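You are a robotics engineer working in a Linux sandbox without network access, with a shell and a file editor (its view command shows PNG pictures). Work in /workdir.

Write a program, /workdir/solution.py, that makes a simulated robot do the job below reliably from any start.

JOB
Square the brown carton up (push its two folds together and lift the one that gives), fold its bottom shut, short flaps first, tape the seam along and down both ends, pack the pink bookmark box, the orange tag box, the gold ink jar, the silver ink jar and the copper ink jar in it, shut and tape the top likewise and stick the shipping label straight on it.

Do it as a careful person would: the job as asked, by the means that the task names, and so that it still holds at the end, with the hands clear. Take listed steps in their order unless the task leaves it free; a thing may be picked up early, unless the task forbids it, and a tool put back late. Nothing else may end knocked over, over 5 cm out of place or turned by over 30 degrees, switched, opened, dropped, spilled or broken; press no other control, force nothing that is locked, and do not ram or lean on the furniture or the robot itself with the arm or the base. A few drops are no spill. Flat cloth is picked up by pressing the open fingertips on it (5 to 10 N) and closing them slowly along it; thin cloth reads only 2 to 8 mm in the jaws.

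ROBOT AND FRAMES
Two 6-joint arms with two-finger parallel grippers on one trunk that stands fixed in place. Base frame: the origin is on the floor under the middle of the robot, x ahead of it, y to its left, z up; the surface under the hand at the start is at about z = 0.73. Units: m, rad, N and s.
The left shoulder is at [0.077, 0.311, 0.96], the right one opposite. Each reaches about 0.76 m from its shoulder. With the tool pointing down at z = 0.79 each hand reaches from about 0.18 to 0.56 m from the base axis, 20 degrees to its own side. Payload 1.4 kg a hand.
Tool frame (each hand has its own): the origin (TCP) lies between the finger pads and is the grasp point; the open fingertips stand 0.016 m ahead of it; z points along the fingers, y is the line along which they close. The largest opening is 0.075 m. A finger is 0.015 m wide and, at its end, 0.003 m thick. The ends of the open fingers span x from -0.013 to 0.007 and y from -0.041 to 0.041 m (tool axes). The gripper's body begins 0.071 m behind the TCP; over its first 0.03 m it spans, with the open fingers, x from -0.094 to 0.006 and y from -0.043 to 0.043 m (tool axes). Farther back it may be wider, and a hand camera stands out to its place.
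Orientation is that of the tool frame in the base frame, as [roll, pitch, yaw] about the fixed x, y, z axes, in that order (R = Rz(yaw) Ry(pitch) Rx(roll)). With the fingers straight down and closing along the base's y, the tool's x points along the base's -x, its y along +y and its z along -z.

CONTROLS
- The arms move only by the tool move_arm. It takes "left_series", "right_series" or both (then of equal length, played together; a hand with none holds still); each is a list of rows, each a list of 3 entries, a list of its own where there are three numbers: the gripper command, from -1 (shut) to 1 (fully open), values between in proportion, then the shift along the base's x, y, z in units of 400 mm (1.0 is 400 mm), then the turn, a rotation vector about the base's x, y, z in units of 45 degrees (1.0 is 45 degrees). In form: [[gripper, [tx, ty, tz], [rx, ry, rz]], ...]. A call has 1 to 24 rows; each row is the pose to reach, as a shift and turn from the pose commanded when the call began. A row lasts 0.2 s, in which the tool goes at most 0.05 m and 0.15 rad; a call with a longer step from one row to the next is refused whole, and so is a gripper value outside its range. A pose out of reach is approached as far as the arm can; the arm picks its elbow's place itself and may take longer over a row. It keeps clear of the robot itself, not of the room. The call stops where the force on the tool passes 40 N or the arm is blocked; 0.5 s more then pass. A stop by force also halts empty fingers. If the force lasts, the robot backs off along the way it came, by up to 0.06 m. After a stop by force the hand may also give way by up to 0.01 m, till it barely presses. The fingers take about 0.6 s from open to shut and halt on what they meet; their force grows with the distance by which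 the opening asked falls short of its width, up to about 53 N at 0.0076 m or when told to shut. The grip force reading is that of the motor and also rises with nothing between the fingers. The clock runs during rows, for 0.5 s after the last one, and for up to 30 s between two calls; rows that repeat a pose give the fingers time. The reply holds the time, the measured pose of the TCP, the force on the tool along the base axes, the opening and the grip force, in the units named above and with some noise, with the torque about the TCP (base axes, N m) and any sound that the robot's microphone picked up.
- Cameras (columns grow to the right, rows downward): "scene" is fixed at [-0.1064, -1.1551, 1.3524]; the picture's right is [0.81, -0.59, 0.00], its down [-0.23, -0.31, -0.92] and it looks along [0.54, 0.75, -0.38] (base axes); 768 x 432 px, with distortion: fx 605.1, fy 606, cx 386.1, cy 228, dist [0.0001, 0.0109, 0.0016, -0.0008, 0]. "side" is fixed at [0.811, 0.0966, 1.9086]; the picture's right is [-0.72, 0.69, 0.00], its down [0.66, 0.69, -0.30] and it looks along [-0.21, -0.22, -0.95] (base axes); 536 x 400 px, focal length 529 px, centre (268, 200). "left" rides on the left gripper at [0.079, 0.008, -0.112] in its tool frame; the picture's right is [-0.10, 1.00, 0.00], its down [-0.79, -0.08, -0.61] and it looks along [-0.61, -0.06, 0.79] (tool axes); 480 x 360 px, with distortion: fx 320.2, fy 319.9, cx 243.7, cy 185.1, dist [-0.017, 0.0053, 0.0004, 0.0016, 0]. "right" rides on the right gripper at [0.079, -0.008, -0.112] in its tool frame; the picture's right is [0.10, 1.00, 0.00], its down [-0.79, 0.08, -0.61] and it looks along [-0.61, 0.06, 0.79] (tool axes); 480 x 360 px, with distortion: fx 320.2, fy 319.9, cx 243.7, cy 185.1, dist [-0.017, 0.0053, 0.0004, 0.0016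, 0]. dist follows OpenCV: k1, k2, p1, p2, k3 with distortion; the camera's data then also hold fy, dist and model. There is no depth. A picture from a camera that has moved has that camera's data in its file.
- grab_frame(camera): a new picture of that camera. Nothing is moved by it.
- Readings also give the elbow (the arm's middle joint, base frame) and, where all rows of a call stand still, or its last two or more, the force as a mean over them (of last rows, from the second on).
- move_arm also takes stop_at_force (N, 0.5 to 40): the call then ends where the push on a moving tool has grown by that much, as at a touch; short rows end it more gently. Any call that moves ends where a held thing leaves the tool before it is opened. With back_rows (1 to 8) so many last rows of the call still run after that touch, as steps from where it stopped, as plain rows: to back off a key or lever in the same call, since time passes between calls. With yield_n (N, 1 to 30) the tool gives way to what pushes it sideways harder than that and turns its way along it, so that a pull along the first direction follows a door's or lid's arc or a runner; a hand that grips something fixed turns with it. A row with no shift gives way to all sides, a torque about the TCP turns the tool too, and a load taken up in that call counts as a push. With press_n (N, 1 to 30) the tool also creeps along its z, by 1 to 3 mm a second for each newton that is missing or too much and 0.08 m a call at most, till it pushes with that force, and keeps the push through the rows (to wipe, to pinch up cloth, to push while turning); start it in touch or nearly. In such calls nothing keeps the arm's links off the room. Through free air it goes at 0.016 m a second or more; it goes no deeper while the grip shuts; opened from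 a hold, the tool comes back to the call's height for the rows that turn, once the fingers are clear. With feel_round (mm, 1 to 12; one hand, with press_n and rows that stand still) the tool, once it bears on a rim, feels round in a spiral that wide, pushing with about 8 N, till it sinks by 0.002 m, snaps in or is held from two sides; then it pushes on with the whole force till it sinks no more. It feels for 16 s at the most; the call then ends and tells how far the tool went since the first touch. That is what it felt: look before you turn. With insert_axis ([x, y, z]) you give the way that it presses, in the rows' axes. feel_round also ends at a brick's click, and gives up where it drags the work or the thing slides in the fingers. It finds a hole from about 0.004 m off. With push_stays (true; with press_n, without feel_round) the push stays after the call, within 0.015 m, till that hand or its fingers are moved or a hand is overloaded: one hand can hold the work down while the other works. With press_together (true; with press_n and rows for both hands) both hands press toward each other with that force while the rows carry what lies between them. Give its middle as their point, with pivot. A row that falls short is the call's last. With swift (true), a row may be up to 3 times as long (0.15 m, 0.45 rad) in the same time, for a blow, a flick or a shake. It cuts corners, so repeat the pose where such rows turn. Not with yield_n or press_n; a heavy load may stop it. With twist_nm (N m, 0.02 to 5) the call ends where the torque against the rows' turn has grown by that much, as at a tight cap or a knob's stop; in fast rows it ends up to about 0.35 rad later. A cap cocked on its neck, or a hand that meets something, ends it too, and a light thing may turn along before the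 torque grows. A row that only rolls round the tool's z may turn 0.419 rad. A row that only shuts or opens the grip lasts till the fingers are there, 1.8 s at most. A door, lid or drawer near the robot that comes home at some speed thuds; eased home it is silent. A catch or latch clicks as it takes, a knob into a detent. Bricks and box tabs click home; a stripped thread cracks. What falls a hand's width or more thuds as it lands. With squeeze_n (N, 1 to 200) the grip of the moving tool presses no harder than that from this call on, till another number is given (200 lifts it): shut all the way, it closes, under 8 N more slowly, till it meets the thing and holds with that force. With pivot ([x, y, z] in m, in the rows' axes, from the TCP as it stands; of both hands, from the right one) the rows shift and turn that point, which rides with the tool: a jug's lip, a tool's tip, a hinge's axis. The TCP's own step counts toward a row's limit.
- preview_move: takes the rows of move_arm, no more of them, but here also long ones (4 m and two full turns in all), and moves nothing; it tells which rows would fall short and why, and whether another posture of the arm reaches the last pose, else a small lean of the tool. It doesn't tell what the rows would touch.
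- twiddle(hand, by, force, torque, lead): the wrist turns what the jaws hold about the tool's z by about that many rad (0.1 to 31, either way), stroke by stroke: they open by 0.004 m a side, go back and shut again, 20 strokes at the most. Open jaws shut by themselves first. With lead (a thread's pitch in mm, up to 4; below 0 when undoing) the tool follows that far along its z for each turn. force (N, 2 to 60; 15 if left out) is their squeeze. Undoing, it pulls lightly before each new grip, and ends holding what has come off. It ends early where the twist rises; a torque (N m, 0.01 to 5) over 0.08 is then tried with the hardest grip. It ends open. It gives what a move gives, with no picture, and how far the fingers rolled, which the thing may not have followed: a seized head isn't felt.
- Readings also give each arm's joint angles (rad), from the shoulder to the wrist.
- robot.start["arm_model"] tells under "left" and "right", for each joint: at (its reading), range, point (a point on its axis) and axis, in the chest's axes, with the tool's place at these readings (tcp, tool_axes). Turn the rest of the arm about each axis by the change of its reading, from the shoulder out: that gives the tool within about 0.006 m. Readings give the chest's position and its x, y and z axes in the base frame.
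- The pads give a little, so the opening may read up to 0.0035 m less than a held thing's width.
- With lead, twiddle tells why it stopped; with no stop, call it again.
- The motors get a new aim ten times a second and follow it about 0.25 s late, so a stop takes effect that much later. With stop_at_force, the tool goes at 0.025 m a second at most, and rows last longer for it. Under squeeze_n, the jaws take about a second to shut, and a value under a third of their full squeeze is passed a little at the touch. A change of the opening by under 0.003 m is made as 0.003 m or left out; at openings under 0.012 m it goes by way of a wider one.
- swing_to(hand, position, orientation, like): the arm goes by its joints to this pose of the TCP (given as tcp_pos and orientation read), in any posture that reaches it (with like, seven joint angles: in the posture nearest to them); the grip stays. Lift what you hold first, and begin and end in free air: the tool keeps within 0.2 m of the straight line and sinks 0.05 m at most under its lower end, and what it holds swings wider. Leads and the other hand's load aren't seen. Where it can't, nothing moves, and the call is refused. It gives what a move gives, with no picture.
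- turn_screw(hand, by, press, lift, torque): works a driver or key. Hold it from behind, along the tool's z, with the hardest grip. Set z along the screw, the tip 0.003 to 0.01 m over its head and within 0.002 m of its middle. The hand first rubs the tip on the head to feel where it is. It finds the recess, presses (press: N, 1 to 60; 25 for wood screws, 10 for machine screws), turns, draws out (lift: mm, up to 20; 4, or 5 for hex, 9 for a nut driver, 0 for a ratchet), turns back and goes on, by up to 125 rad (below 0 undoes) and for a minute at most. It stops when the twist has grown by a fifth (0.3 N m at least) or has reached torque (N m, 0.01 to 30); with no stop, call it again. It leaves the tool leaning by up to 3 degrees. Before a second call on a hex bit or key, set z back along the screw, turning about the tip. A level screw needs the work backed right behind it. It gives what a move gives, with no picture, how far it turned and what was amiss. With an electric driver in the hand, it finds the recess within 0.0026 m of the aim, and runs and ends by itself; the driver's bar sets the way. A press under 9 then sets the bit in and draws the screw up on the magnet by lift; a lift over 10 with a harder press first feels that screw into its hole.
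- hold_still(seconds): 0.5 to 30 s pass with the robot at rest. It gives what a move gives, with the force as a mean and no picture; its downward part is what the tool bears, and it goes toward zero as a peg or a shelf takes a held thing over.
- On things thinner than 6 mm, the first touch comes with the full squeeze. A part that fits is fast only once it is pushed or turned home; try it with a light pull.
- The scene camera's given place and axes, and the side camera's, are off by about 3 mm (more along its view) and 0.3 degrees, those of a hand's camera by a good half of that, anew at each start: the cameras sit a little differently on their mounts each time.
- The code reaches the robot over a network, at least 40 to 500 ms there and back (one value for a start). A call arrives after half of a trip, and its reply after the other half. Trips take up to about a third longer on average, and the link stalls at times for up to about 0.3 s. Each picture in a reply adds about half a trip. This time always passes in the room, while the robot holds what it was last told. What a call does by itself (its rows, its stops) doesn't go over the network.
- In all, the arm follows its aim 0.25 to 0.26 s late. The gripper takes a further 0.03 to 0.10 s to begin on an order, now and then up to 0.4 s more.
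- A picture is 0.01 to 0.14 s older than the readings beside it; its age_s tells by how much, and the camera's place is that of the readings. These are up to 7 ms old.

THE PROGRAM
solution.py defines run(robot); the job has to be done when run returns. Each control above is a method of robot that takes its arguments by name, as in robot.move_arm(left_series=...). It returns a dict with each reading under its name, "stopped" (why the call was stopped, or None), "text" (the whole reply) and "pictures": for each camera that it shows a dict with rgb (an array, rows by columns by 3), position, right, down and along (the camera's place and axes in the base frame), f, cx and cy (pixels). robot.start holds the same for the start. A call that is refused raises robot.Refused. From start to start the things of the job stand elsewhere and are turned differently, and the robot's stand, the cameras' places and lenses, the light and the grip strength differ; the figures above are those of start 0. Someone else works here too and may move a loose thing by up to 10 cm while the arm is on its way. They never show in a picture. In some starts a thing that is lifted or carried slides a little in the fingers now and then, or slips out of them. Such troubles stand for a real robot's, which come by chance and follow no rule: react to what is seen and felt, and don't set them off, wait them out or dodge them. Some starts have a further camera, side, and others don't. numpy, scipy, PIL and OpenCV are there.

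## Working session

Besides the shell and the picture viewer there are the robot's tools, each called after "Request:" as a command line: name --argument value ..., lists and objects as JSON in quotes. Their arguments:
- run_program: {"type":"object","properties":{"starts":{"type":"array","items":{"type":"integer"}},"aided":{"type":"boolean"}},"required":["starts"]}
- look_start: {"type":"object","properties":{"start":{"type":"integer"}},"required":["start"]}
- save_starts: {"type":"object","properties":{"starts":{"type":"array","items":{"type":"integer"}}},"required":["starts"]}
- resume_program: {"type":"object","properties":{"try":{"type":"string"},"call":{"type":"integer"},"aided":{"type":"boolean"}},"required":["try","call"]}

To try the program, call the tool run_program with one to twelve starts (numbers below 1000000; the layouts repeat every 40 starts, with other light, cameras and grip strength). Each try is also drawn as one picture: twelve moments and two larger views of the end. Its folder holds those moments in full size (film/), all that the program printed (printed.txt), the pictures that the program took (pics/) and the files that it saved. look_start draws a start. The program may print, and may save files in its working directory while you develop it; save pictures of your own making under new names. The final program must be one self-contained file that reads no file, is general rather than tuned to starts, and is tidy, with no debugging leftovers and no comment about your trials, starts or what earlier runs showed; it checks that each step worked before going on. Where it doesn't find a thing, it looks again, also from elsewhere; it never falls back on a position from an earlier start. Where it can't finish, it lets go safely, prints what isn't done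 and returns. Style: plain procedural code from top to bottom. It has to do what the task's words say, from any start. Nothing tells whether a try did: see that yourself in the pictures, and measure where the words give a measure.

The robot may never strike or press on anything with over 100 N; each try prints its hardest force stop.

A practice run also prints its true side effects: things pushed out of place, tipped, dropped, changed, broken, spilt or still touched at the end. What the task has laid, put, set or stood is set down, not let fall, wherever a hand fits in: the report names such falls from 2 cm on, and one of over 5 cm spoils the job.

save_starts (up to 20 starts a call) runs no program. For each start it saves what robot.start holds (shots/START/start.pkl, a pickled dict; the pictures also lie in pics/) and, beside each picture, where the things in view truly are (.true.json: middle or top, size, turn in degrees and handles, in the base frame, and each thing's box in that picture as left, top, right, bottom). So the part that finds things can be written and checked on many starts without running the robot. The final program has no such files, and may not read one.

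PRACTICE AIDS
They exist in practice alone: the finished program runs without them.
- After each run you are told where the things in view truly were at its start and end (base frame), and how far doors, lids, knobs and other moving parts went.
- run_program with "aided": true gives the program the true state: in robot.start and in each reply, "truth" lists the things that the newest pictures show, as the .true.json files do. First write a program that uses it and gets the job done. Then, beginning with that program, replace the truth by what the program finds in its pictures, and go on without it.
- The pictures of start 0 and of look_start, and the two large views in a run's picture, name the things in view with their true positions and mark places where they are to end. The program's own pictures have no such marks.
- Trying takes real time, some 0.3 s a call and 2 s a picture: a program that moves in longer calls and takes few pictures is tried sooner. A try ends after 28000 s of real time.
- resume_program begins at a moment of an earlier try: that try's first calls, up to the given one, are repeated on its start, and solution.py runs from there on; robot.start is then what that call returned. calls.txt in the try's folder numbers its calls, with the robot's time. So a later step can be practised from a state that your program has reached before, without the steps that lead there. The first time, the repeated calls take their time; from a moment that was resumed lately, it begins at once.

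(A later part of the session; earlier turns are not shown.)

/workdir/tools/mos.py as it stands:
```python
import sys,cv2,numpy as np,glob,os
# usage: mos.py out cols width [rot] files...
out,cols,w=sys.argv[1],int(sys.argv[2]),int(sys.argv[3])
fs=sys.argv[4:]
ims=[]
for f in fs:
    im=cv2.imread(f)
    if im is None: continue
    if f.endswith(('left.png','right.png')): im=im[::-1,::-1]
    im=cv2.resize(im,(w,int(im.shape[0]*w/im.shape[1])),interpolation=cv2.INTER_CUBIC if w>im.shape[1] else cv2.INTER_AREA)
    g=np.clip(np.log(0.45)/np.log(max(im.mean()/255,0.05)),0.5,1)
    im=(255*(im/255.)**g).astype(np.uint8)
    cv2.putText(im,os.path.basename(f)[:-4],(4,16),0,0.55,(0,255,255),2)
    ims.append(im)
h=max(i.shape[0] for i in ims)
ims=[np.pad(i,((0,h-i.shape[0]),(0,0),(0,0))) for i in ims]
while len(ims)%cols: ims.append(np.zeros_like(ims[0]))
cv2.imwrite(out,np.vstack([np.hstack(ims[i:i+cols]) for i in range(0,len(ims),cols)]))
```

```bash
cd /workdir && cat src/things.py src/see.py
```

```text
# ---------------------------------------------------------------- how the things look

TITLES = {'flat': 'flat carton', 'tray': 'tray', 'gun': 'tape gun', 'label': 'shipping label', 'pink': 'pink bookmark box', 'orange': 'orange tag box',
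          'gold': 'gold ink jar', 'silver': 'silver ink jar', 'copper': 'copper ink jar'}
# For each thing the step and the turns with which it is sought, and the share of its outline that must be found.
SEARCH = {'flat': (0.012, np.arange(0, 180, 8), 0.55), 'tray': (0.012, np.arange(0, 180, 8), 0.3), 'gun': (0.01, np.arange(0, 360, 8), 0.4),
          'label': (0.01, np.arange(-60, 61, 10), 0.45), 'pink': (0.008, np.arange(0, 180, 8), 0.45), 'orange': (0.008, np.arange(0, 180, 10), 0.45),
          'gold': (0.005, [0], 0.35), 'silver': (0.005, [0], 0.3), 'copper': (0.005, [0], 0.35)}


def part(at, middle, half, colour, form=CUBE):
    return box(at[0] + at[1] @ middle, at[1], half), colour, form


def placed(x, z):
    return vec(x[0], x[1], z), rot(EZ, x[2])


def flat_carton(x):
    u = heading(x[2])
    return carton(vec(x[0], x[1], TABLE + 0.0061), np.stack([u, EZ, cross(u, EZ)], 1), 2, np.zeros(8))


def carton_parts(c):
    return [(plate, 'tan', CUBE) for plate in plates(c)]


def flat_parts(x, colour='card'):
    """The upper face of the flat carton."""
    every, thin = plates(flat_carton(x)), 0.0015
    return [(box(every[k][0] + thin * EZ - trim * every[k][1][:, 1], every[k][1], every[k][2] - vec(0, trim, thin)), colour, CUBE)
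            for k, trim in ((1, 0), (2, 0), (5, 0.0004), (6, 0.0009), (9, 0.0004), (10, 0.0009))]


def thing_parts(name, x, rise=0.0):
    """The parts by which a loose thing is known, at a place and turn x."""
    at = placed(x, TABLE + rise)
    if name == 'flat':
        return flat_parts(x)
    if name == 'gun':
        return [part(at, vec(-0.0023, 0.006, 0.03), (0.0536, 0.0536, 0.024), 'tape', DRUM), part(at, vec(-0.0023, 0.006, 0.054), (0.0355, 0.0355, 0.001), 'red', DRUM),
                part(at, vec(-0.1257, -0.0225, 0.0295), (0.0635, 0.01, 0.015), 'red')]
    if name == 'label':
        return [part(at, vec(0, 0, 0.0745), (0.051, 0.0387, 0.0002), 'white'), part(at, vec(0.036, 0, 0.037), (0.0535, 0.0586, 0.0366), 'silver')]
    if name == 'tray':
        return [part(at, vec(0, 0, 0.005), (0.125, 0.1, 0.005), 'green')]
    if name in JARS:
        return [part(at, vec(0, 0, 0.036), (0.0187, 0.0187, 0.008), name, DRUM)]
    return [part(at, vec(0, 0, 0.003 + SIZES[name][2] / 2), SIZES[name] / 2, name)]


def known(*but):
    """The boxes of the things that may hide others."""
    return [b for name, boxes in S['things'].items() if name not in but + ('tray', 'beyond') for b in boxes]


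def slops(views):
    return [(0.0015, 0.005) if view['name'] in HANDS else (0.002, 0.003) for view in views]


def doubt(information, yaw, lever):
    """How far a fitted thing may be off, from what is known of its place and, at this index, its turn."""
    spread = np.sqrt(np.diag(np.linalg.inv(information)))
    return max(spread[0], spread[1], lever * np.radians(spread[yaw]))


def fit_thing(name, x, views, rise=0.0):
    """Fits a thing near x in the two views that show that place best. Gives its place and turn, and how sure that is: from 1 on it can be grasped by it."""
    points = corners([p[0] for p in thing_parts(name, x, rise)])

    def worth(view):
        sight = points.mean(0) - view['pose'][0]
        return in_sight(view, (points + points.mean(0)) / 2, []).mean() * view['K'][0, 0] * sight[2] ** 2 / np.linalg.norm(sight) ** 3

    views = sorted(views, key=worth)[::-1][:2]
    views = [view for view in views if worth(view) >= 0.5 * worth(views[0])]
    step, _, need = SEARCH[name]
    x, found, _, information = refine(lambda x: thing_parts(name, x, rise), x, vec(0.02, 0.02, 0.01 if name in JARS else 10), views, known(name), slops(views),
                                      (1.2 * step, 0.006, 0.004, 0.003), 0.004 if name in JARS else 0.007)
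    off = doubt(information, 2, 0.18 if name == 'gun' else 0.1)
    log('  fit', name, x, 'found %.2f doubt %.1f' % (found, 1000 * off), [(v['name'], int(worth(v))) for v in views], error(name, x))
    return x, found / need if off < 0.004 and views[0]['name'] in HANDS and worth(views[0]) > 250 else min(found / need, 0.99) * min(1, 0.004 / off)


def locate(name, views, middle, extent):
    step, yaws, _ = SEARCH[name]
    peaks = search(lambda x: thing_parts(name, x)[:1 if name == 'label' else None], views, [] if name == 'tray' else known(name), middle, extent, step, yaws, 3)
    fits = [fit_thing(name, x, views) for x in peaks]
    return max(zip(fits, (1.25, 1.05, 1)), key=lambda f: f[0][1] * f[1])[0]


def note(name, x, rise=0.0):
    """Keeps a thing's place and turn, and the room that it takes."""
    S['at'][name] = x
    if name == 'gun':
        p, G = lying_gun(x)
        S['things'][name] = [box(p, G, [0.05, 0.05, 0.027]), box(p + G @ vec(0.085, -0.04, 0), G, [0.032, 0.024, 0.027]),
                             box(p + G @ vec(-0.125, -0.025, 0), G, [0.065, 0.011, 0.015])]
    elif name == 'label':
        S['things'][name] = [part(placed(x, TABLE), vec(0.033, 0, 0.0375), (0.059, 0.06, 0.0375), None)[0]]
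    elif name == 'tray':
        S['things'][name] = [thing_parts(name, x)[0][0]]
    else:
        foot = TABLE + rise + (0.004 if gaps(vec(x[0], x[1], TABLE), S['things']['tray']) <= 0 else 0)
        S['things'][name] = [box(*placed(x, foot + SIZES[name][2] / 2), SIZES[name] / 2)]


def look_down(target, lean=0.0, hand=None):
    """A view from above a place, by the camera of the nearer hand."""
    hand = hand or ('left' if target[1] > -0.08 else 'right')
    if np.linalg.norm((tip(OTHER[hand]) - target)[:2]) < 0.25:
        park(OTHER[hand])
    S['grip'][hand] = -1
    aim_camera(hand, vec(target[0], target[1], TABLE + 0.02), lean * EY - EZ, 0.34)
    return picture(hand)


def seek(name, views):
    """Finds a loose thing on the table. Till the views show it well, more are taken: from above its likeliest place, and all over the table."""
    S['things'].pop(name, None)
    spots = sorted([vec(x, y, 0) for x in (0.38, 0.58) for y in (-0.55, -0.2, 0.15)], key=lambda p: np.linalg.norm((p - S['at'].get(name, 0 * p))[:2]))
    for k in range(9):
        x, sureness = locate(name, views, vec(0.5, -0.18), (0.32, 0.62))
        if sureness >= 1:
            return note(name, x)
        views.append(look_down(spots[k // 2] if k % 2 else corners([p[0] for p in thing_parts(name, x)]).mean(0), 0.25 * (0, 1, -1)[k // 2 % 3]))
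    raise Trouble('the %s is not to be found' % TITLES[name])


def recheck(name, hand):
    """Looks at a thing again from the hand that hovers over it. Gives the rigid motion by which it is off, or None if that is more than a little."""
    old, views = S['at'][name], [picture(hand)]
    x, sureness = fit_thing(name, old, views)
    if sureness < 1.2:
        x, sureness = max((x, sureness), locate(name, views, old, (0.12, 0.12)), key=lambda f: f[1])
    if sureness >= 1:
        note(name, x)
    else:
        seek(name, views + [picture(camera) for camera in S['fixed']])
    x = S['at'][name]
    turn = rot(EZ, 0 if name in JARS else wrap(x[2] - old[2], 180 if name in SIZES else 360))
    if sureness >= 1 and np.linalg.norm((x - old)[:2]) < 0.012 and turn[0, 0] > 0.99:
        return vec(x[0], x[1], 0) - turn @ vec(old[0], old[1], 0), turn


def level(c):
    """The carton resting on the table, with the axis that is most nearly upright quite so."""
    up = c['axes'][:, np.abs(c['axes'][2]).argmax()]
    return on_table(moved(c, from_rotvec(cross(up, EZ) * np.sign(up[2]))))


def altered(c, x):
    """The carton shifted, turned, sheared and with its flaps bent by the numbers x."""
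    return dict(moved(c, from_rotvec(np.radians(x[3:6])), by=x[:3]), opened=c['opened'] + x[6], flaps=c['flaps'] + x[7:])


def flap_angle(c, k, views):
    """The angle at which the views show the edges of flap k best."""
    angles, others = np.arange(-20, 125, 4), known('carton')
    scores = -((angles - c['flaps'][k]) / 30) ** 2
    for i, angle in enumerate(angles):
        for view in views:
            line = contour(view, carton_parts(bent(c, [k], angle)), others, 0.007)
            if len(line['points']) > 3:
                miss, sure, pixel = edges(view, line, 0.003)
                scores[i] += (np.minimum(sure, 0.5) * np.exp(-0.5 * (miss / (pixel + 0.001)) ** 2) - 0.2).sum()
    return angles[scores.argmax()]


def fit_carton(c, views, wide=False):
    """The carton as the views show it near where it is thought to be, and the share of its outline that they show there."""
    c = level(c)
    if wide:
        x = search(lambda x: carton_parts(moved(c, rot(EZ, x[2]))), views, [], c['middle'], (0.13, 0.13), 0.012, np.arange(-42, 43, 7))[0]
        c = moved(c, rot(EZ, x[2]), by=vec(*(x[:2] - c['middle'][:2]), 0))
    spread = np.r_[0.015, 0.015, 0.001, 0.3, 0.3, 5, 0.3 if c['flaps'].max() > 80 else 4, np.where(c['flaps'] > 80, 0.01, 3)]
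    x, found, _, information = refine(lambda x: carton_parts(altered(c, x)), np.zeros(15), spread, views, known('carton'), slops(views), (0.018, 0.012, 0.007, 0.004, 0.003))
    return level(altered(c, x)), found * min(1, 0.005 / doubt(information, 5, 0.09))


def carton_in_sight(hand):
    """The share of the carton's corners that a free hand's camera has before it."""
    place, axes = within(pose(hand), camera_mount(hand))
    x, y, z = ((corners(plates(S['carton'])) - place) @ axes).T
    return 0 if S['push'][hand].any() or len(S['held'][hand]) else np.mean((z > 0.06) & (np.abs(x) < 0.7 * z) & (y > -0.52 * z) & (y < 0.3 * z))


def see_carton(loose=(), free=None):
    """Looks where the carton is, and at what angles its loose flaps stand. Gives how far it is from where it was thought to be.
    Where the views leave a doubt it looks again with every camera, and then from elsewhere with a free hand."""
    before, hand = S['carton'], max(HANDS, key=carton_in_sight)
    names = ['scene'] + [hand] * int(carton_in_sight(hand) > 0.25)
    views = [picture(name) for name in names]
    for effort in range(4 if free else 2):
        c, found = fit_carton(before, views)
        if found < 0.72:
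            c, found = max([(c, found + 0.03)] + [fit_carton(guess, views, True) for guess in [before] + S['maybe']], key=lambda fit: fit[1])
        for k in loose:
            c = bent(c, [k], flap_angle(c, k, views))
        if len(loose):
            c, found = fit_carton(c, views)
        c = judge(c, found, effort, views)
        if found > 0.6 - 0.04 * effort:
            note_carton(c)
            S['maybe'] = []
            return np.linalg.norm(folds(c) - folds(before), axis=1).max()
        if effort == 0:
            views += [picture(name) for name in S['fixed'] if name not in names]
        elif free:
            aim_camera(free, c['middle'], unit(c['middle'] - shoulder(free)) * (effort - 1) - EZ, 0.42)
            views.append(picture(free))
    raise Trouble('the carton is not as it should be')


# ---------------------------------------------------------------- pictures

# A colour's direction from the table's hue (red over green, green over blue), its tolerance, and the strengths between which it sets in.
HUES = {'tan': (52, 38, 0.25, 0.65), 'card': (60, 50, 0.1, 0.45), 'pink': (-38, 18, 0.05, 0.18), 'orange': (50, 16, 0.17, 0.35),
        'gold': (73, 8, 0.15, 0.4), 'copper': (42, 11, 0.17, 0.4), 'green': (165, 28, 0.08, 0.2), 'red': (-5, 22, 0.1, 0.3), 'tape': (60, 14, 0.2, 0.4)}
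CUBE = np.array([[x, y, z] for x in (-1, 1) for y in (-1, 1) for z in (-1, 1)], float)
DRUM = np.array([heading(a) + z * EZ for a in range(0, 360, 15) for z in (-1, 1)])


def ramp(v, low, high):
    return np.clip((v - low) / (high - low), 0, 1)


def nudged(at, by):
    return at[0] + by[:3], from_rotvec(by[3:6]) @ at[1]


def picture(name, shot=None):
    """A camera's view: where it stood, its lens, brightness and hues without the lens's distortion, and what the arms hide."""
    shot = shot or grab(name)
    K = np.array([[shot['f'], 0, shot['cx'] - 0.5], [0, shot.get('fy', shot['f']), shot['cy'] - 0.5], [0, 0, 1]])
    rgba = cv2.undistort(np.dstack([shot['rgb'], np.ones(shot['rgb'].shape[:2])]).astype(np.float32), K, np.array(shot.get('dist', np.zeros(5)), float))
    sharp, soft = [cv2.GaussianBlur(rgba[..., :3], (0, 0), blur) + 10 for blur in (0.6, 1.0)]
    view = dict(name=name, K=K, look=np.dstack([sharp.mean(2), 3 * (soft[..., 0] - soft[..., 1]), 2 * (soft[..., 1] - soft[..., 2])]),
                hues=np.log(soft[..., :2] / soft[..., 1:]), free=(rgba[..., 3] > 0.99).astype(np.uint8), arms=np.zeros((0, 4)), likeness={})
    view['pose'] = vec(*shot['position']), Rotation.from_matrix(np.array([shot[k] for k in ('right', 'down', 'along')]).T).as_matrix()
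    if name in HANDS:
        p, R = read_pose(name)
        view.update(q=read_joints(name), mount=(R.T @ (view['pose'][0] - p), R.T @ view['pose'][1]))
        view['pose'] = within(pose(name), view['mount'])
        fingers = hand_shape(name, width(name))[:64, :3]
        for side in (0, 1):
            ends = np.vstack([fingers[side::2], fingers[side::2] * vec(1, 0, 1) + (side - 0.5) * width(name) * EY])
            cv2.fillConvexPoly(view['free'], cv2.convexHull(pixels(dict(view, pose=view['mount']), ends)[0].astype(np.int32)), 0)
        view['free'][int(K[1, 2] + 0.32 * K[1, 1]):] = 0
    else:
        view['pose'] = nudged(view['pose'], S['nudge'].get(name, np.zeros(6)))
    view['free'] = cv2.erode(view['free'], np.ones((11, 11), np.uint8), borderValue=0)
    for hand in HANDS:
        middles, radii, _ = arm_balls(hand, read_joints(hand), hand_shape(hand, width(hand)))
        upper = middles[-1] + np.linspace(0, 1, 6)[:, None] * (shoulder(hand) - middles[-1])
        balls = np.vstack([np.c_[middles, np.maximum(radii, 0.012) + 0.004], np.c_[upper, np.full(6, 0.05)]])
        view['arms'] = np.vstack([view['arms'], balls[-14 - len(S['held'][hand]):-14] if hand == name else balls])
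    return view


def pixels(view, points):
    """Where points lie in a picture, and their depth."""
    h = (points - view['pose'][0]) @ (view['pose'][1] @ view['K'].T)
    return h[..., :2] / np.maximum(h[..., 2:], 0.001), h[..., 2]


def sample(image, uv):
    return cv2.remap(image, uv.reshape(-1, uv.shape[-2], 2).astype(np.float32), None, cv2.INTER_LINEAR).reshape(uv.shape[:-1] + image.shape[2:])


def likeness(view, colour):
    """How much each pixel has a colour, from 0 to 1; of warm and white only differences count."""
    if colour not in view['likeness']:
        *cast, tan = np.median(S['cast'].get(view['name'], [(-0.04, 0.07, 0.22)]), 0)
        (a, b), light = np.moveaxis(view['hues'] - cast, 2, 0), view['look'][..., 0]
        if colour == 'warm':
            like = np.minimum(a + b, 0.5) / 0.12
        elif colour == 'white':
            like = np.log(light) / 0.4 - np.maximum(np.hypot(a, b) - 0.15, 0) / 0.1
        elif colour == 'silver':
            like = ramp(0.5 * a + b, 0.08, -0.08) * ramp(np.abs(a - 0.4 * b), 0.16, 0.09)
        else:
            direction, tolerance, weak, strong = HUES[colour]
            strength = (a + b) / tan if colour in ('tan', 'card') else np.hypot(a, b)
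            like = ramp(strength, weak, strong) * ramp(np.abs(wrap(np.degrees(np.arctan2(b, a)) - direction)), 1.8 * tolerance, tolerance) * ramp(light, 18, 30)
        view['likeness'][colour] = like.astype(np.float32)
    return view['likeness'][colour]


def crossings(origin, points, boxes):
    """For rays from an origin through points, the share of the way at which each enters each box, or infinity."""
    middle, axes, half = [np.array(part) for part in zip(*boxes)]
    start, way = np.einsum('bi,bij->bj', origin - middle, axes), np.einsum('ni,bij->nbj', points - origin, axes) + 1e-12
    near, far = ((-np.sign(way) * half - start) / way).max(-1), ((np.sign(way) * half - start) / way).min(-1)
    return np.where((near < far) & (near > 0), near, np.inf)


def in_sight(view, points, boxes):
    origin, (uv, depth) = view['pose'][0], pixels(view, points)
    rays, balls = points - origin, view['arms'][:, :3] - origin
    length = np.linalg.norm(rays, axis=1)
    along = np.clip(rays @ balls.T / length[:, None], 0, length[:, None])
    hidden = ((balls ** 2).sum(1) - 2 * along * (rays @ balls.T) / length[:, None] + along ** 2 < view['arms'][:, 3] ** 2).any(1)
    if len(boxes):
        hidden |= crossings(origin, points, boxes).min(1) < 1
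    return (depth > 0.03) & (sample(view['free'], uv[None])[0] > 0) & ~hidden


def balance(view, parts):
    """Notes the hue that the table has round the flat carton in this camera, and how much warmer the carton is."""
    line = contour(view, parts, [], 0.005)
    if len(line['points']) > 30:
        table, card = [np.median(sample(view['hues'], pixels(view, line['points'][None] + side * line['out'])[0])[0], 0) for side in (0.025, -0.015)]
        S['cast'].setdefault(view['name'], []).append(np.r_[table, np.clip((card - table).sum(), 0.12, 0.3)])


# ---------------------------------------------------------------- fitting shapes to pictures

def vertices(parts):
    """A part is a box, its colour, and CUBE or DRUM for its form."""
    return [middle + (form * half) @ axes.T for (middle, axes, half), _, form in parts]


def contour(view, parts, others, spacing):
    """Points on the outlines of parts, each between two vertices, with the direction out of the outline.
    Where others is a list of boxes, only the points that the view shows."""
    origin, rows, first, every = view['pose'][0], [np.zeros((0, 4))], 0, vertices(parts)
    for i, ends in enumerate(every):
        uv, depth = pixels(view, ends)
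        if depth.min() > 0.02:
            a = cv2.convexHull(uv.astype(np.float32), returnPoints=False)[:, 0]
            b = np.roll(a, -1)
            lengths = np.linalg.norm(ends[b] - ends[a], axis=1)
            gone = np.arange(spacing / 2, lengths.sum(), spacing)
            j = np.searchsorted(lengths.cumsum(), gone)
            rows.append(np.c_[first + a[j], first + b[j], 1 - (lengths.cumsum()[j] - gone) / lengths[j], np.full(len(j), i)])
        first += len(ends)
    rows, every = np.vstack(rows), np.vstack(every)
    (a, b, part), share = rows[:, [0, 1, 3]].T.astype(int), rows[:, 2:3]
    points = every[a] + (every[b] - every[a]) * share
    out = np.cross(every[b] - every[a], points - origin)
    out /= np.linalg.norm(out, axis=1, keepdims=True) + 1e-12
    line = dict(a=a, b=b, share=share, points=points, out=out, colour=np.array([p[1] for p in parts])[part])
    if not len(points):
        return dict(line, backed=np.zeros(0, bool))
    hits = crossings(origin, points + 0.003 * out, [p[0] for p in parts])
    hits[np.arange(len(part)), part] = np.inf
    hits[(np.array([p[1] for p in parts]) != line['colour'][:, None]) & (hits > 0.98)] = np.inf
    behind = (hits.min(1) - 1) * np.linalg.norm(points - origin, axis=1)
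    keep = (behind > 0.012) & (others is None or in_sight(view, points, others))
    return {key: value[keep] for key, value in dict(line, backed=np.isfinite(behind)).items()}


def colours(view, line, uv):
    """How much pixels have the colour of the outline's point that they belong to; the points run along the first axis."""
    found = np.zeros(uv.shape[:-1], np.float32)
    for colour in set(line['colour']):
        found[line['colour'] == colour] = sample(likeness(view, colour), uv[line['colour'] == colour])
    return found


def edges(view, line, reach):
    """The likeliest edge within a reach of each point of an outline: how far out it lies, how sure it is, and a pixel's size there."""
    pixel = pixels(view, line['points'])[1] / view['K'][0, 0]
    count = int(max(reach / np.median(pixel), 1.5) * 2)
    offsets = np.arange(-count - 6, count + 7) / 2
    uv = pixels(view, line['points'][:, None] + (pixel[:, None] * offsets)[..., None] * line['out'][:, None])[0]
    look, own, free = sample(view['look'], uv), np.clip(colours(view, line, uv), 0, 1), sample(view['free'], uv)
    drop, lit = look[:, 4:-8] - look[:, 8:-4], np.isin(line['colour'], ('card', 'white'))[:, None]
    change = np.where(lit, np.maximum(drop @ vec(1, 0.4, 0.6), 0), np.linalg.norm(drop, axis=-1))
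    inner, outer = np.maximum(own[:, :-12], own[:, 2:-10]), np.minimum(own[:, 12:], own[:, 10:-2])
    sure = change / (change + 0.1 * np.maximum(look[:, :-12, 0], look[:, 12:, 0]) + 3) * (0.15 + 0.85 * inner) * (1 - np.where(line['backed'][:, None], 0.4, 0.75 * outer * ~lit)) * free[:, 6:-6]
    sure[:, 1:-1] *= (change[:, 1:-1] >= change[:, 2:]) & (change[:, 1:-1] >= change[:, :-2])
    j = 1 + (sure * np.exp(-0.5 * (offsets[6:-6] * 2 / count) ** 2))[:, 1:-1].argmax(1)
    i = np.arange(len(j))
    before, peak, after = change[i, j - 1], change[i, j], change[i, j + 1]
    fine = np.clip((after - before) / (4 * peak - 2 * before - 2 * after + 1e-9), -0.5, 0.5)
    return (offsets[j + 6] + fine / 2) * pixel, sure[i, j], pixel


def cover(view, parts, move, margin):
    """How well an outline parts its colour from the rest, for each of many ways in which move shifts its points."""
    line = contour(view, parts, None, 1.5 * margin)
    line = {key: value[~line['backed']] for key, value in line.items()}
    if not len(line['points']):
        return 0
    inner, outer = [pixels(view, move(line['points'] + side * margin * line['out']).swapaxes(0, 1))[0] for side in (-1, 1)]
    return ((np.clip(colours(view, line, inner) - colours(view, line, outer), -0.5, 1) - 0.2) * sample(view['free'], inner) * sample(view['free'], outer)).sum(0)


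def search(make, views, others, middle, extent, step, yaws, count=1):
    """Of the free places within an extent of a middle and these turns, those few at which make(x, y, yaw) covers its colours best."""
    shifts = np.array([[x, y, 0] for x in np.arange(-extent[0], extent[0], step) for y in np.arange(-extent[1], extent[1], step)])
    scores, peaks = np.zeros((len(yaws), len(shifts))), []
    for view in views:
        for i, yaw in enumerate(yaws):
            scores[i] += cover(view, make(vec(*middle[:2], yaw)), lambda points: points + shifts[:, None], step)
    if len(others):
        scores[:, gaps(make(vec(*middle[:2], 0))[0][0][0] + shifts, others) < 0.01] = -np.inf
    for _ in range(count):
        i, j = np.unravel_index(scores.argmax(), scores.shape)
        peaks.append(vec(*(middle[:2] + shifts[j, :2]), yaws[i]))
        scores[np.ix_(np.abs(wrap(np.asarray(yaws) - yaws[i])) < 25, np.linalg.norm(shifts - shifts[j], axis=1) < 3 * step)] = -np.inf
    return peaks


def refine(make, x, spread, views, others, slops, reaches, spacing=0.007):
    """Fits the numbers x of the shape make(x) to the edges in views, each of which may be off by its slop in place and turn.
    Gives x, the share of the outline that was found, and for all numbers (x, then six a view) their changes and what is known of them."""
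    n, prior = len(x), np.concatenate([spread] + [np.repeat(slop, 3) for slop in slops])
    change = np.zeros(len(prior))
    for reach in reaches:
        parts = make(x + change[:n])
        slopes = np.stack([np.vstack(vertices(make(x + change[:n] + 0.01 * d))) - np.vstack(vertices(parts)) for d in np.diag(spread)] or [np.vstack(vertices(parts))], -1)[..., :n] / 0.01
        rows, found = [np.zeros((0, len(prior) + 3))], []
        for i, view in enumerate(views):
            view = dict(view, pose=nudged(view['pose'], change[n + 6 * i:n + 6 * i + 6]))
            line = contour(view, parts, others, spacing)
            if len(line['points']) > 3:
                miss, sure, pixel = edges(view, line, reach)
                J = np.zeros((len(miss), len(prior)))
                J[:, :n] = np.einsum('ni,nij->nj', line['out'], slopes[line['a']] + (slopes[line['b']] - slopes[line['a']]) * line['share'][..., None])
                J[:, n + 6 * i:n + 6 * i + 6] = -np.c_[line['out'], np.cross(line['points'] - view['pose'][0], line['out'])] * np.repeat(slops[i], 3)
                rows.append(np.c_[J, miss, sure ** 2, np.hypot(pixel, 0.0007)])
                found += list(((sure > 0.25) & (np.abs(miss) < 2 * pixel + 0.001))[~line['backed']])
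        rows, step = np.vstack(rows), np.zeros(len(prior))
        J, (miss, sure, size) = rows[:, :-3], rows[:, -3:].T
        for tolerance in (1, 0.5, 0.3, 0.25):
            weight = sure / size ** 2 / (1 + ((miss - J @ step) / np.maximum(tolerance * reach, size)) ** 2) ** 2
            information = J.T * weight @ J + np.eye(len(prior))
            step = np.linalg.solve(information, J.T @ (weight * miss) - change / prior)
        change += step * prior
    return x + change[:n], np.sum(found) / (len(found) + 8), change, information / np.outer(prior, prior)
```

```bash
cd /workdir && python3 tools/mos.py v/a.png 2 760 runs/073_start77/pics/189_scene.png runs/073_start77/pics/190_left.png runs/073_start77/pics/213_scene.png runs/073_start77/pics/238_scene.png; cat tools/env.py tools/cv.py tools/cf.py tools/sv.py
```

```text
exec(open('/workdir/tools/t.py').read())
for f in ('carton', 'see', 'things', 'survey', 'turn', 'flaps', 'gun', 'pack', 'label'):
    try: exec(open('/workdir/src/%s.py' % f).read())
    except FileNotFoundError: pass
exec(open('/workdir/exp/common.py').read())
log = print
S['fault']={h:np.zeros(11) for h in HANDS}; S['grip']={h:-1 for h in HANDS}; S['held']={h:np.zeros((0,4)) for h in HANDS}; S['things']={}
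def scene(dx, dy):
    S['things'] = {}; things37()
    for k in S['things']: S['things'][k] = [(m + vec(dx, dy if k != 'board' else dy, 0), a, h) for m, a, h in S['things'][k]]
def truth():
    t = S['last'].get('truth') or []
    t = t['things'] if isinstance(t, dict) else t
    return {x['name']: x for x in t}
from lay import things
import time
def start(s):
    st=pickle.load(open('/workdir/shots/%d/start.pkl'%s,'rb'))
    class R: pass
    R.start=st; S.clear(); begin(R); return st
def draw(view, parts, others=(), reach=0.004, rgb=None, scale=1):
    L=view['look']; g=L[...,0]+(L[...,2]/2-L[...,1]/3)/3; im=np.dstack([g-L[...,2]/2,g,g+L[...,1]/3])-10
    im=(255*(np.clip(im,0,255)/255)**.8).astype(np.uint8); im[view['free']==0]//=2
    im=cv2.resize(im,None,fx=scale,fy=scale,interpolation=cv2.INTER_CUBIC)
    if len(parts):
        line=contour(view,parts,others,0.007)
        if len(line['points'])>3:
            miss,sure,pixel=edges(view,line,reach)
            for uv,s,m,p,b in zip(pixels(view,line['points'])[0],sure,miss,pixel,line['backed']):
                cv2.circle(im,tuple(((uv+.5)*scale*16-8).astype(int).tolist()),20,((0,255,0) if not b else (255,255,0)) if s>.25 and abs(m)<2*p+.001 else ((0,0,255) if not b else (255,0,255)),-1,16,4)
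    return im
def mosaic(ims,cols=3,w=480,f='/workdir/v/a.png'):
    ims=[cv2.resize(i,(w,int(i.shape[0]*w/i.shape[1])),interpolation=cv2.INTER_AREA) for i in ims]; h=max(i.shape[0] for i in ims)
    ims=[np.pad(i,((0,h-i.shape[0]),(0,0),(0,0))) for i in ims]; ims+=[ims[0]*0]*(-len(ims)%cols)
    cv2.imwrite(f,np.vstack([np.hstack(ims[i:i+cols]) for i in range(0,len(ims),cols)]))
def quiet(*a): pass
def own(t):
    global log
    S.pop('own',None); keep=S.get('last'); S['last']={'truth':list(t.values())}; l=log; log=quiet; c=truth_carton(t); log=l; S['last']=keep; return c
import sys; sys.path.insert(0,'/workdir/tools')
from env import *
import env
def replay(r):
    S.update(r[7]); S['last']=r[4]; S['cast']=dict((k,list(v)) for k,v in S['cast'].items()); return picture(r[2],r[3])
K=np.r_[[57.3]*6,[1000]*3,57.3,57.3]
if __name__=='__main__':
  out={}
  for s in (37,0,25,33,29,12):
    start(s); c=own(things(s)); x=vec(*c['middle'][:2],bearing(c['axes'][:,0]))
    rs=[r for r in recs('/workdir/runs/070_start%d'%s) if r[0]=='snap']
    for h in HANDS:
        vs=[];fs=[]
        for r in rs:
            if r[2]==h:
                v=replay(r); f,v['pose'],kn=sight_carton(v,x,11); fs.append(f)
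                if f>.6: v['known']=kn; vs.append({k:v[k] for k in ('q','mount','pose','known','name')}); vs[-1]['aim']=S['aim'][h]
        out[s,h]=vs; print(s,h,np.round(fs,2))
  pickle.dump(out,open('/workdir/v/cv.pkl','wb'))
import sys; sys.path.insert(0,'/workdir/tools')
from cv import *
def setup37():
    vs,x=None,None
    st=start(37); c=own(things(37)); x=vec(*c['middle'][:2],bearing(c['axes'][:,0]))
    rs=[r for r in recs('/workdir/runs/070_start37') if r[0]=='snap']
    cast={}
    for r in rs: cast.update(r[7]['cast'])
    S['cast']=cast
    for n in S['fixed']:
        v=picture(n,st['pictures'][n]); f,p,k=sight_carton(v,x,1)
        S['nudge'][n]=np.r_[p[0]-v['pose'][0],rotvec(p[1]@v['pose'][1].T)]
    fault37(); things37()
def old(run):
    """groups of views taken at one moment, with the true carton"""
    out=[]; env.log=quiet
    for r in recs('/workdir/runs/'+run):
        if r[0]=='move':
            S['held']=r[3]['held']
            if 'own' in r[3]: S['own']=r[3]['own']
            out.append(None); continue
        S['last']=dict(r[4],truth=r[5]); 
        try: c=true_carton()
        except Exception: continue
        v=picture(r[2],r[3])
        if out and out[-1]: out[-1][1].append(v); out[-1][2]=c
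        else: out.append([r[1],[v],c])
    return [o for o in out if o]
if __name__=='__main__':
    setup37(); print(S['nudge'])
    ims=[]
    for run in sys.argv[1:]:
        gs=old(run+'_start37'); print(run,[(g[0],''.join(v['name'][:2] for v in g[1])) for g in gs])
        for g in gs[::max(1,len(gs)//3)][:3]:
            v=g[1][0]; u,d=pixels(v,g[2]['middle']); r=.22/d*v['K'][0,0]; sc=3
            im=np.pad(draw(v,carton_parts(g[2]),[],scale=sc),((900,900),(900,900),(0,0))); u=((u+.5)*sc+900).astype(int); r=min(int(r*sc),800)
            ims.append(cv2.resize(im[u[1]-r:u[1]+r,u[0]-r:u[0]+r],(440,440),interpolation=cv2.INTER_AREA))
    mosaic(ims,3,440)
import sys; sys.path.insert(0,'/workdir/tools')
from cv import *
GUNS={37:(.53,-.55,10),0:(.493,-.591,18),25:(.528,-.489,24),33:(.476,-.466,-2),12:(.566,-.424,-1)}
def posed(s):
    f='/workdir/v/posed%d.pkl'%s
    start(s); c=own(things(s)); x=vec(*c['middle'][:2],bearing(c['axes'][:,0]))
    rs=[r for r in recs('/workdir/runs/070_start%d'%s) if r[0]=='snap']; vs=[]
    import os
    old=pickle.load(open(f,'rb')) if os.path.exists(f) else None; new=[]
    for i,r in enumerate(rs):
        v=replay(r)
        if old: fo,v['pose'],cast=old[i]
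        else: fo,v['pose'],kn=sight_carton(v,x,11 if r[2] in HANDS else 1); cast=S['cast']
        new.append((fo,v['pose'],cast))
        if fo>.7: vs.append(v)
    S['cast']={}
    for _,_,cast in new: S['cast'].update(cast)
    pickle.dump(new,open(f,'wb')); return vs,x
def zoom(v,parts,at,size=.07,out=300,others=()):
    u,d=pixels(v,np.array(at)); r=size/d*v['K'][0,0]; sc=4
    im=np.pad(draw(v,parts,others,scale=sc),((1500,1500),(1500,1500),(0,0))); u=((u+.5)*sc+1500).astype(int); r=int(r*sc)
    return cv2.resize(im[u[1]-r:u[1]+r,u[0]-r:u[0]+r],(out,out),interpolation=cv2.INTER_AREA)
def best(vs,at,n):
    ok=[v for v in vs if in_sight(v,np.array(at)+CUBE*[.03,.03,0],[]).all()]
    return sorted(ok,key=lambda v:pixels(v,np.array(at))[1]/v['K'][0,0])[:n]
if __name__=='__main__':
    ims=[]
    for s in (0,25,12):
        vs,x=posed(s); t=things(s); g=GUNS[s]; G=lying_gun(vec(g[0],g[1],0)+yawed(g[2])@vec(.039,.005,0),g[2])
        for at,size,n in ((t['silver ink jar']['centre'],.1,2),(t['shipping label']['centre'],.1,1),(G[0]+G[1]@vec(-.03,-.02,.01),.17,1)):
            b=best(vs,at,n); ims+=[zoom(v,[],at,size,380) for v in b]+[np.zeros((380,380,3),np.uint8)]*(n-len(b))
    mosaic(ims,4,380)
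```

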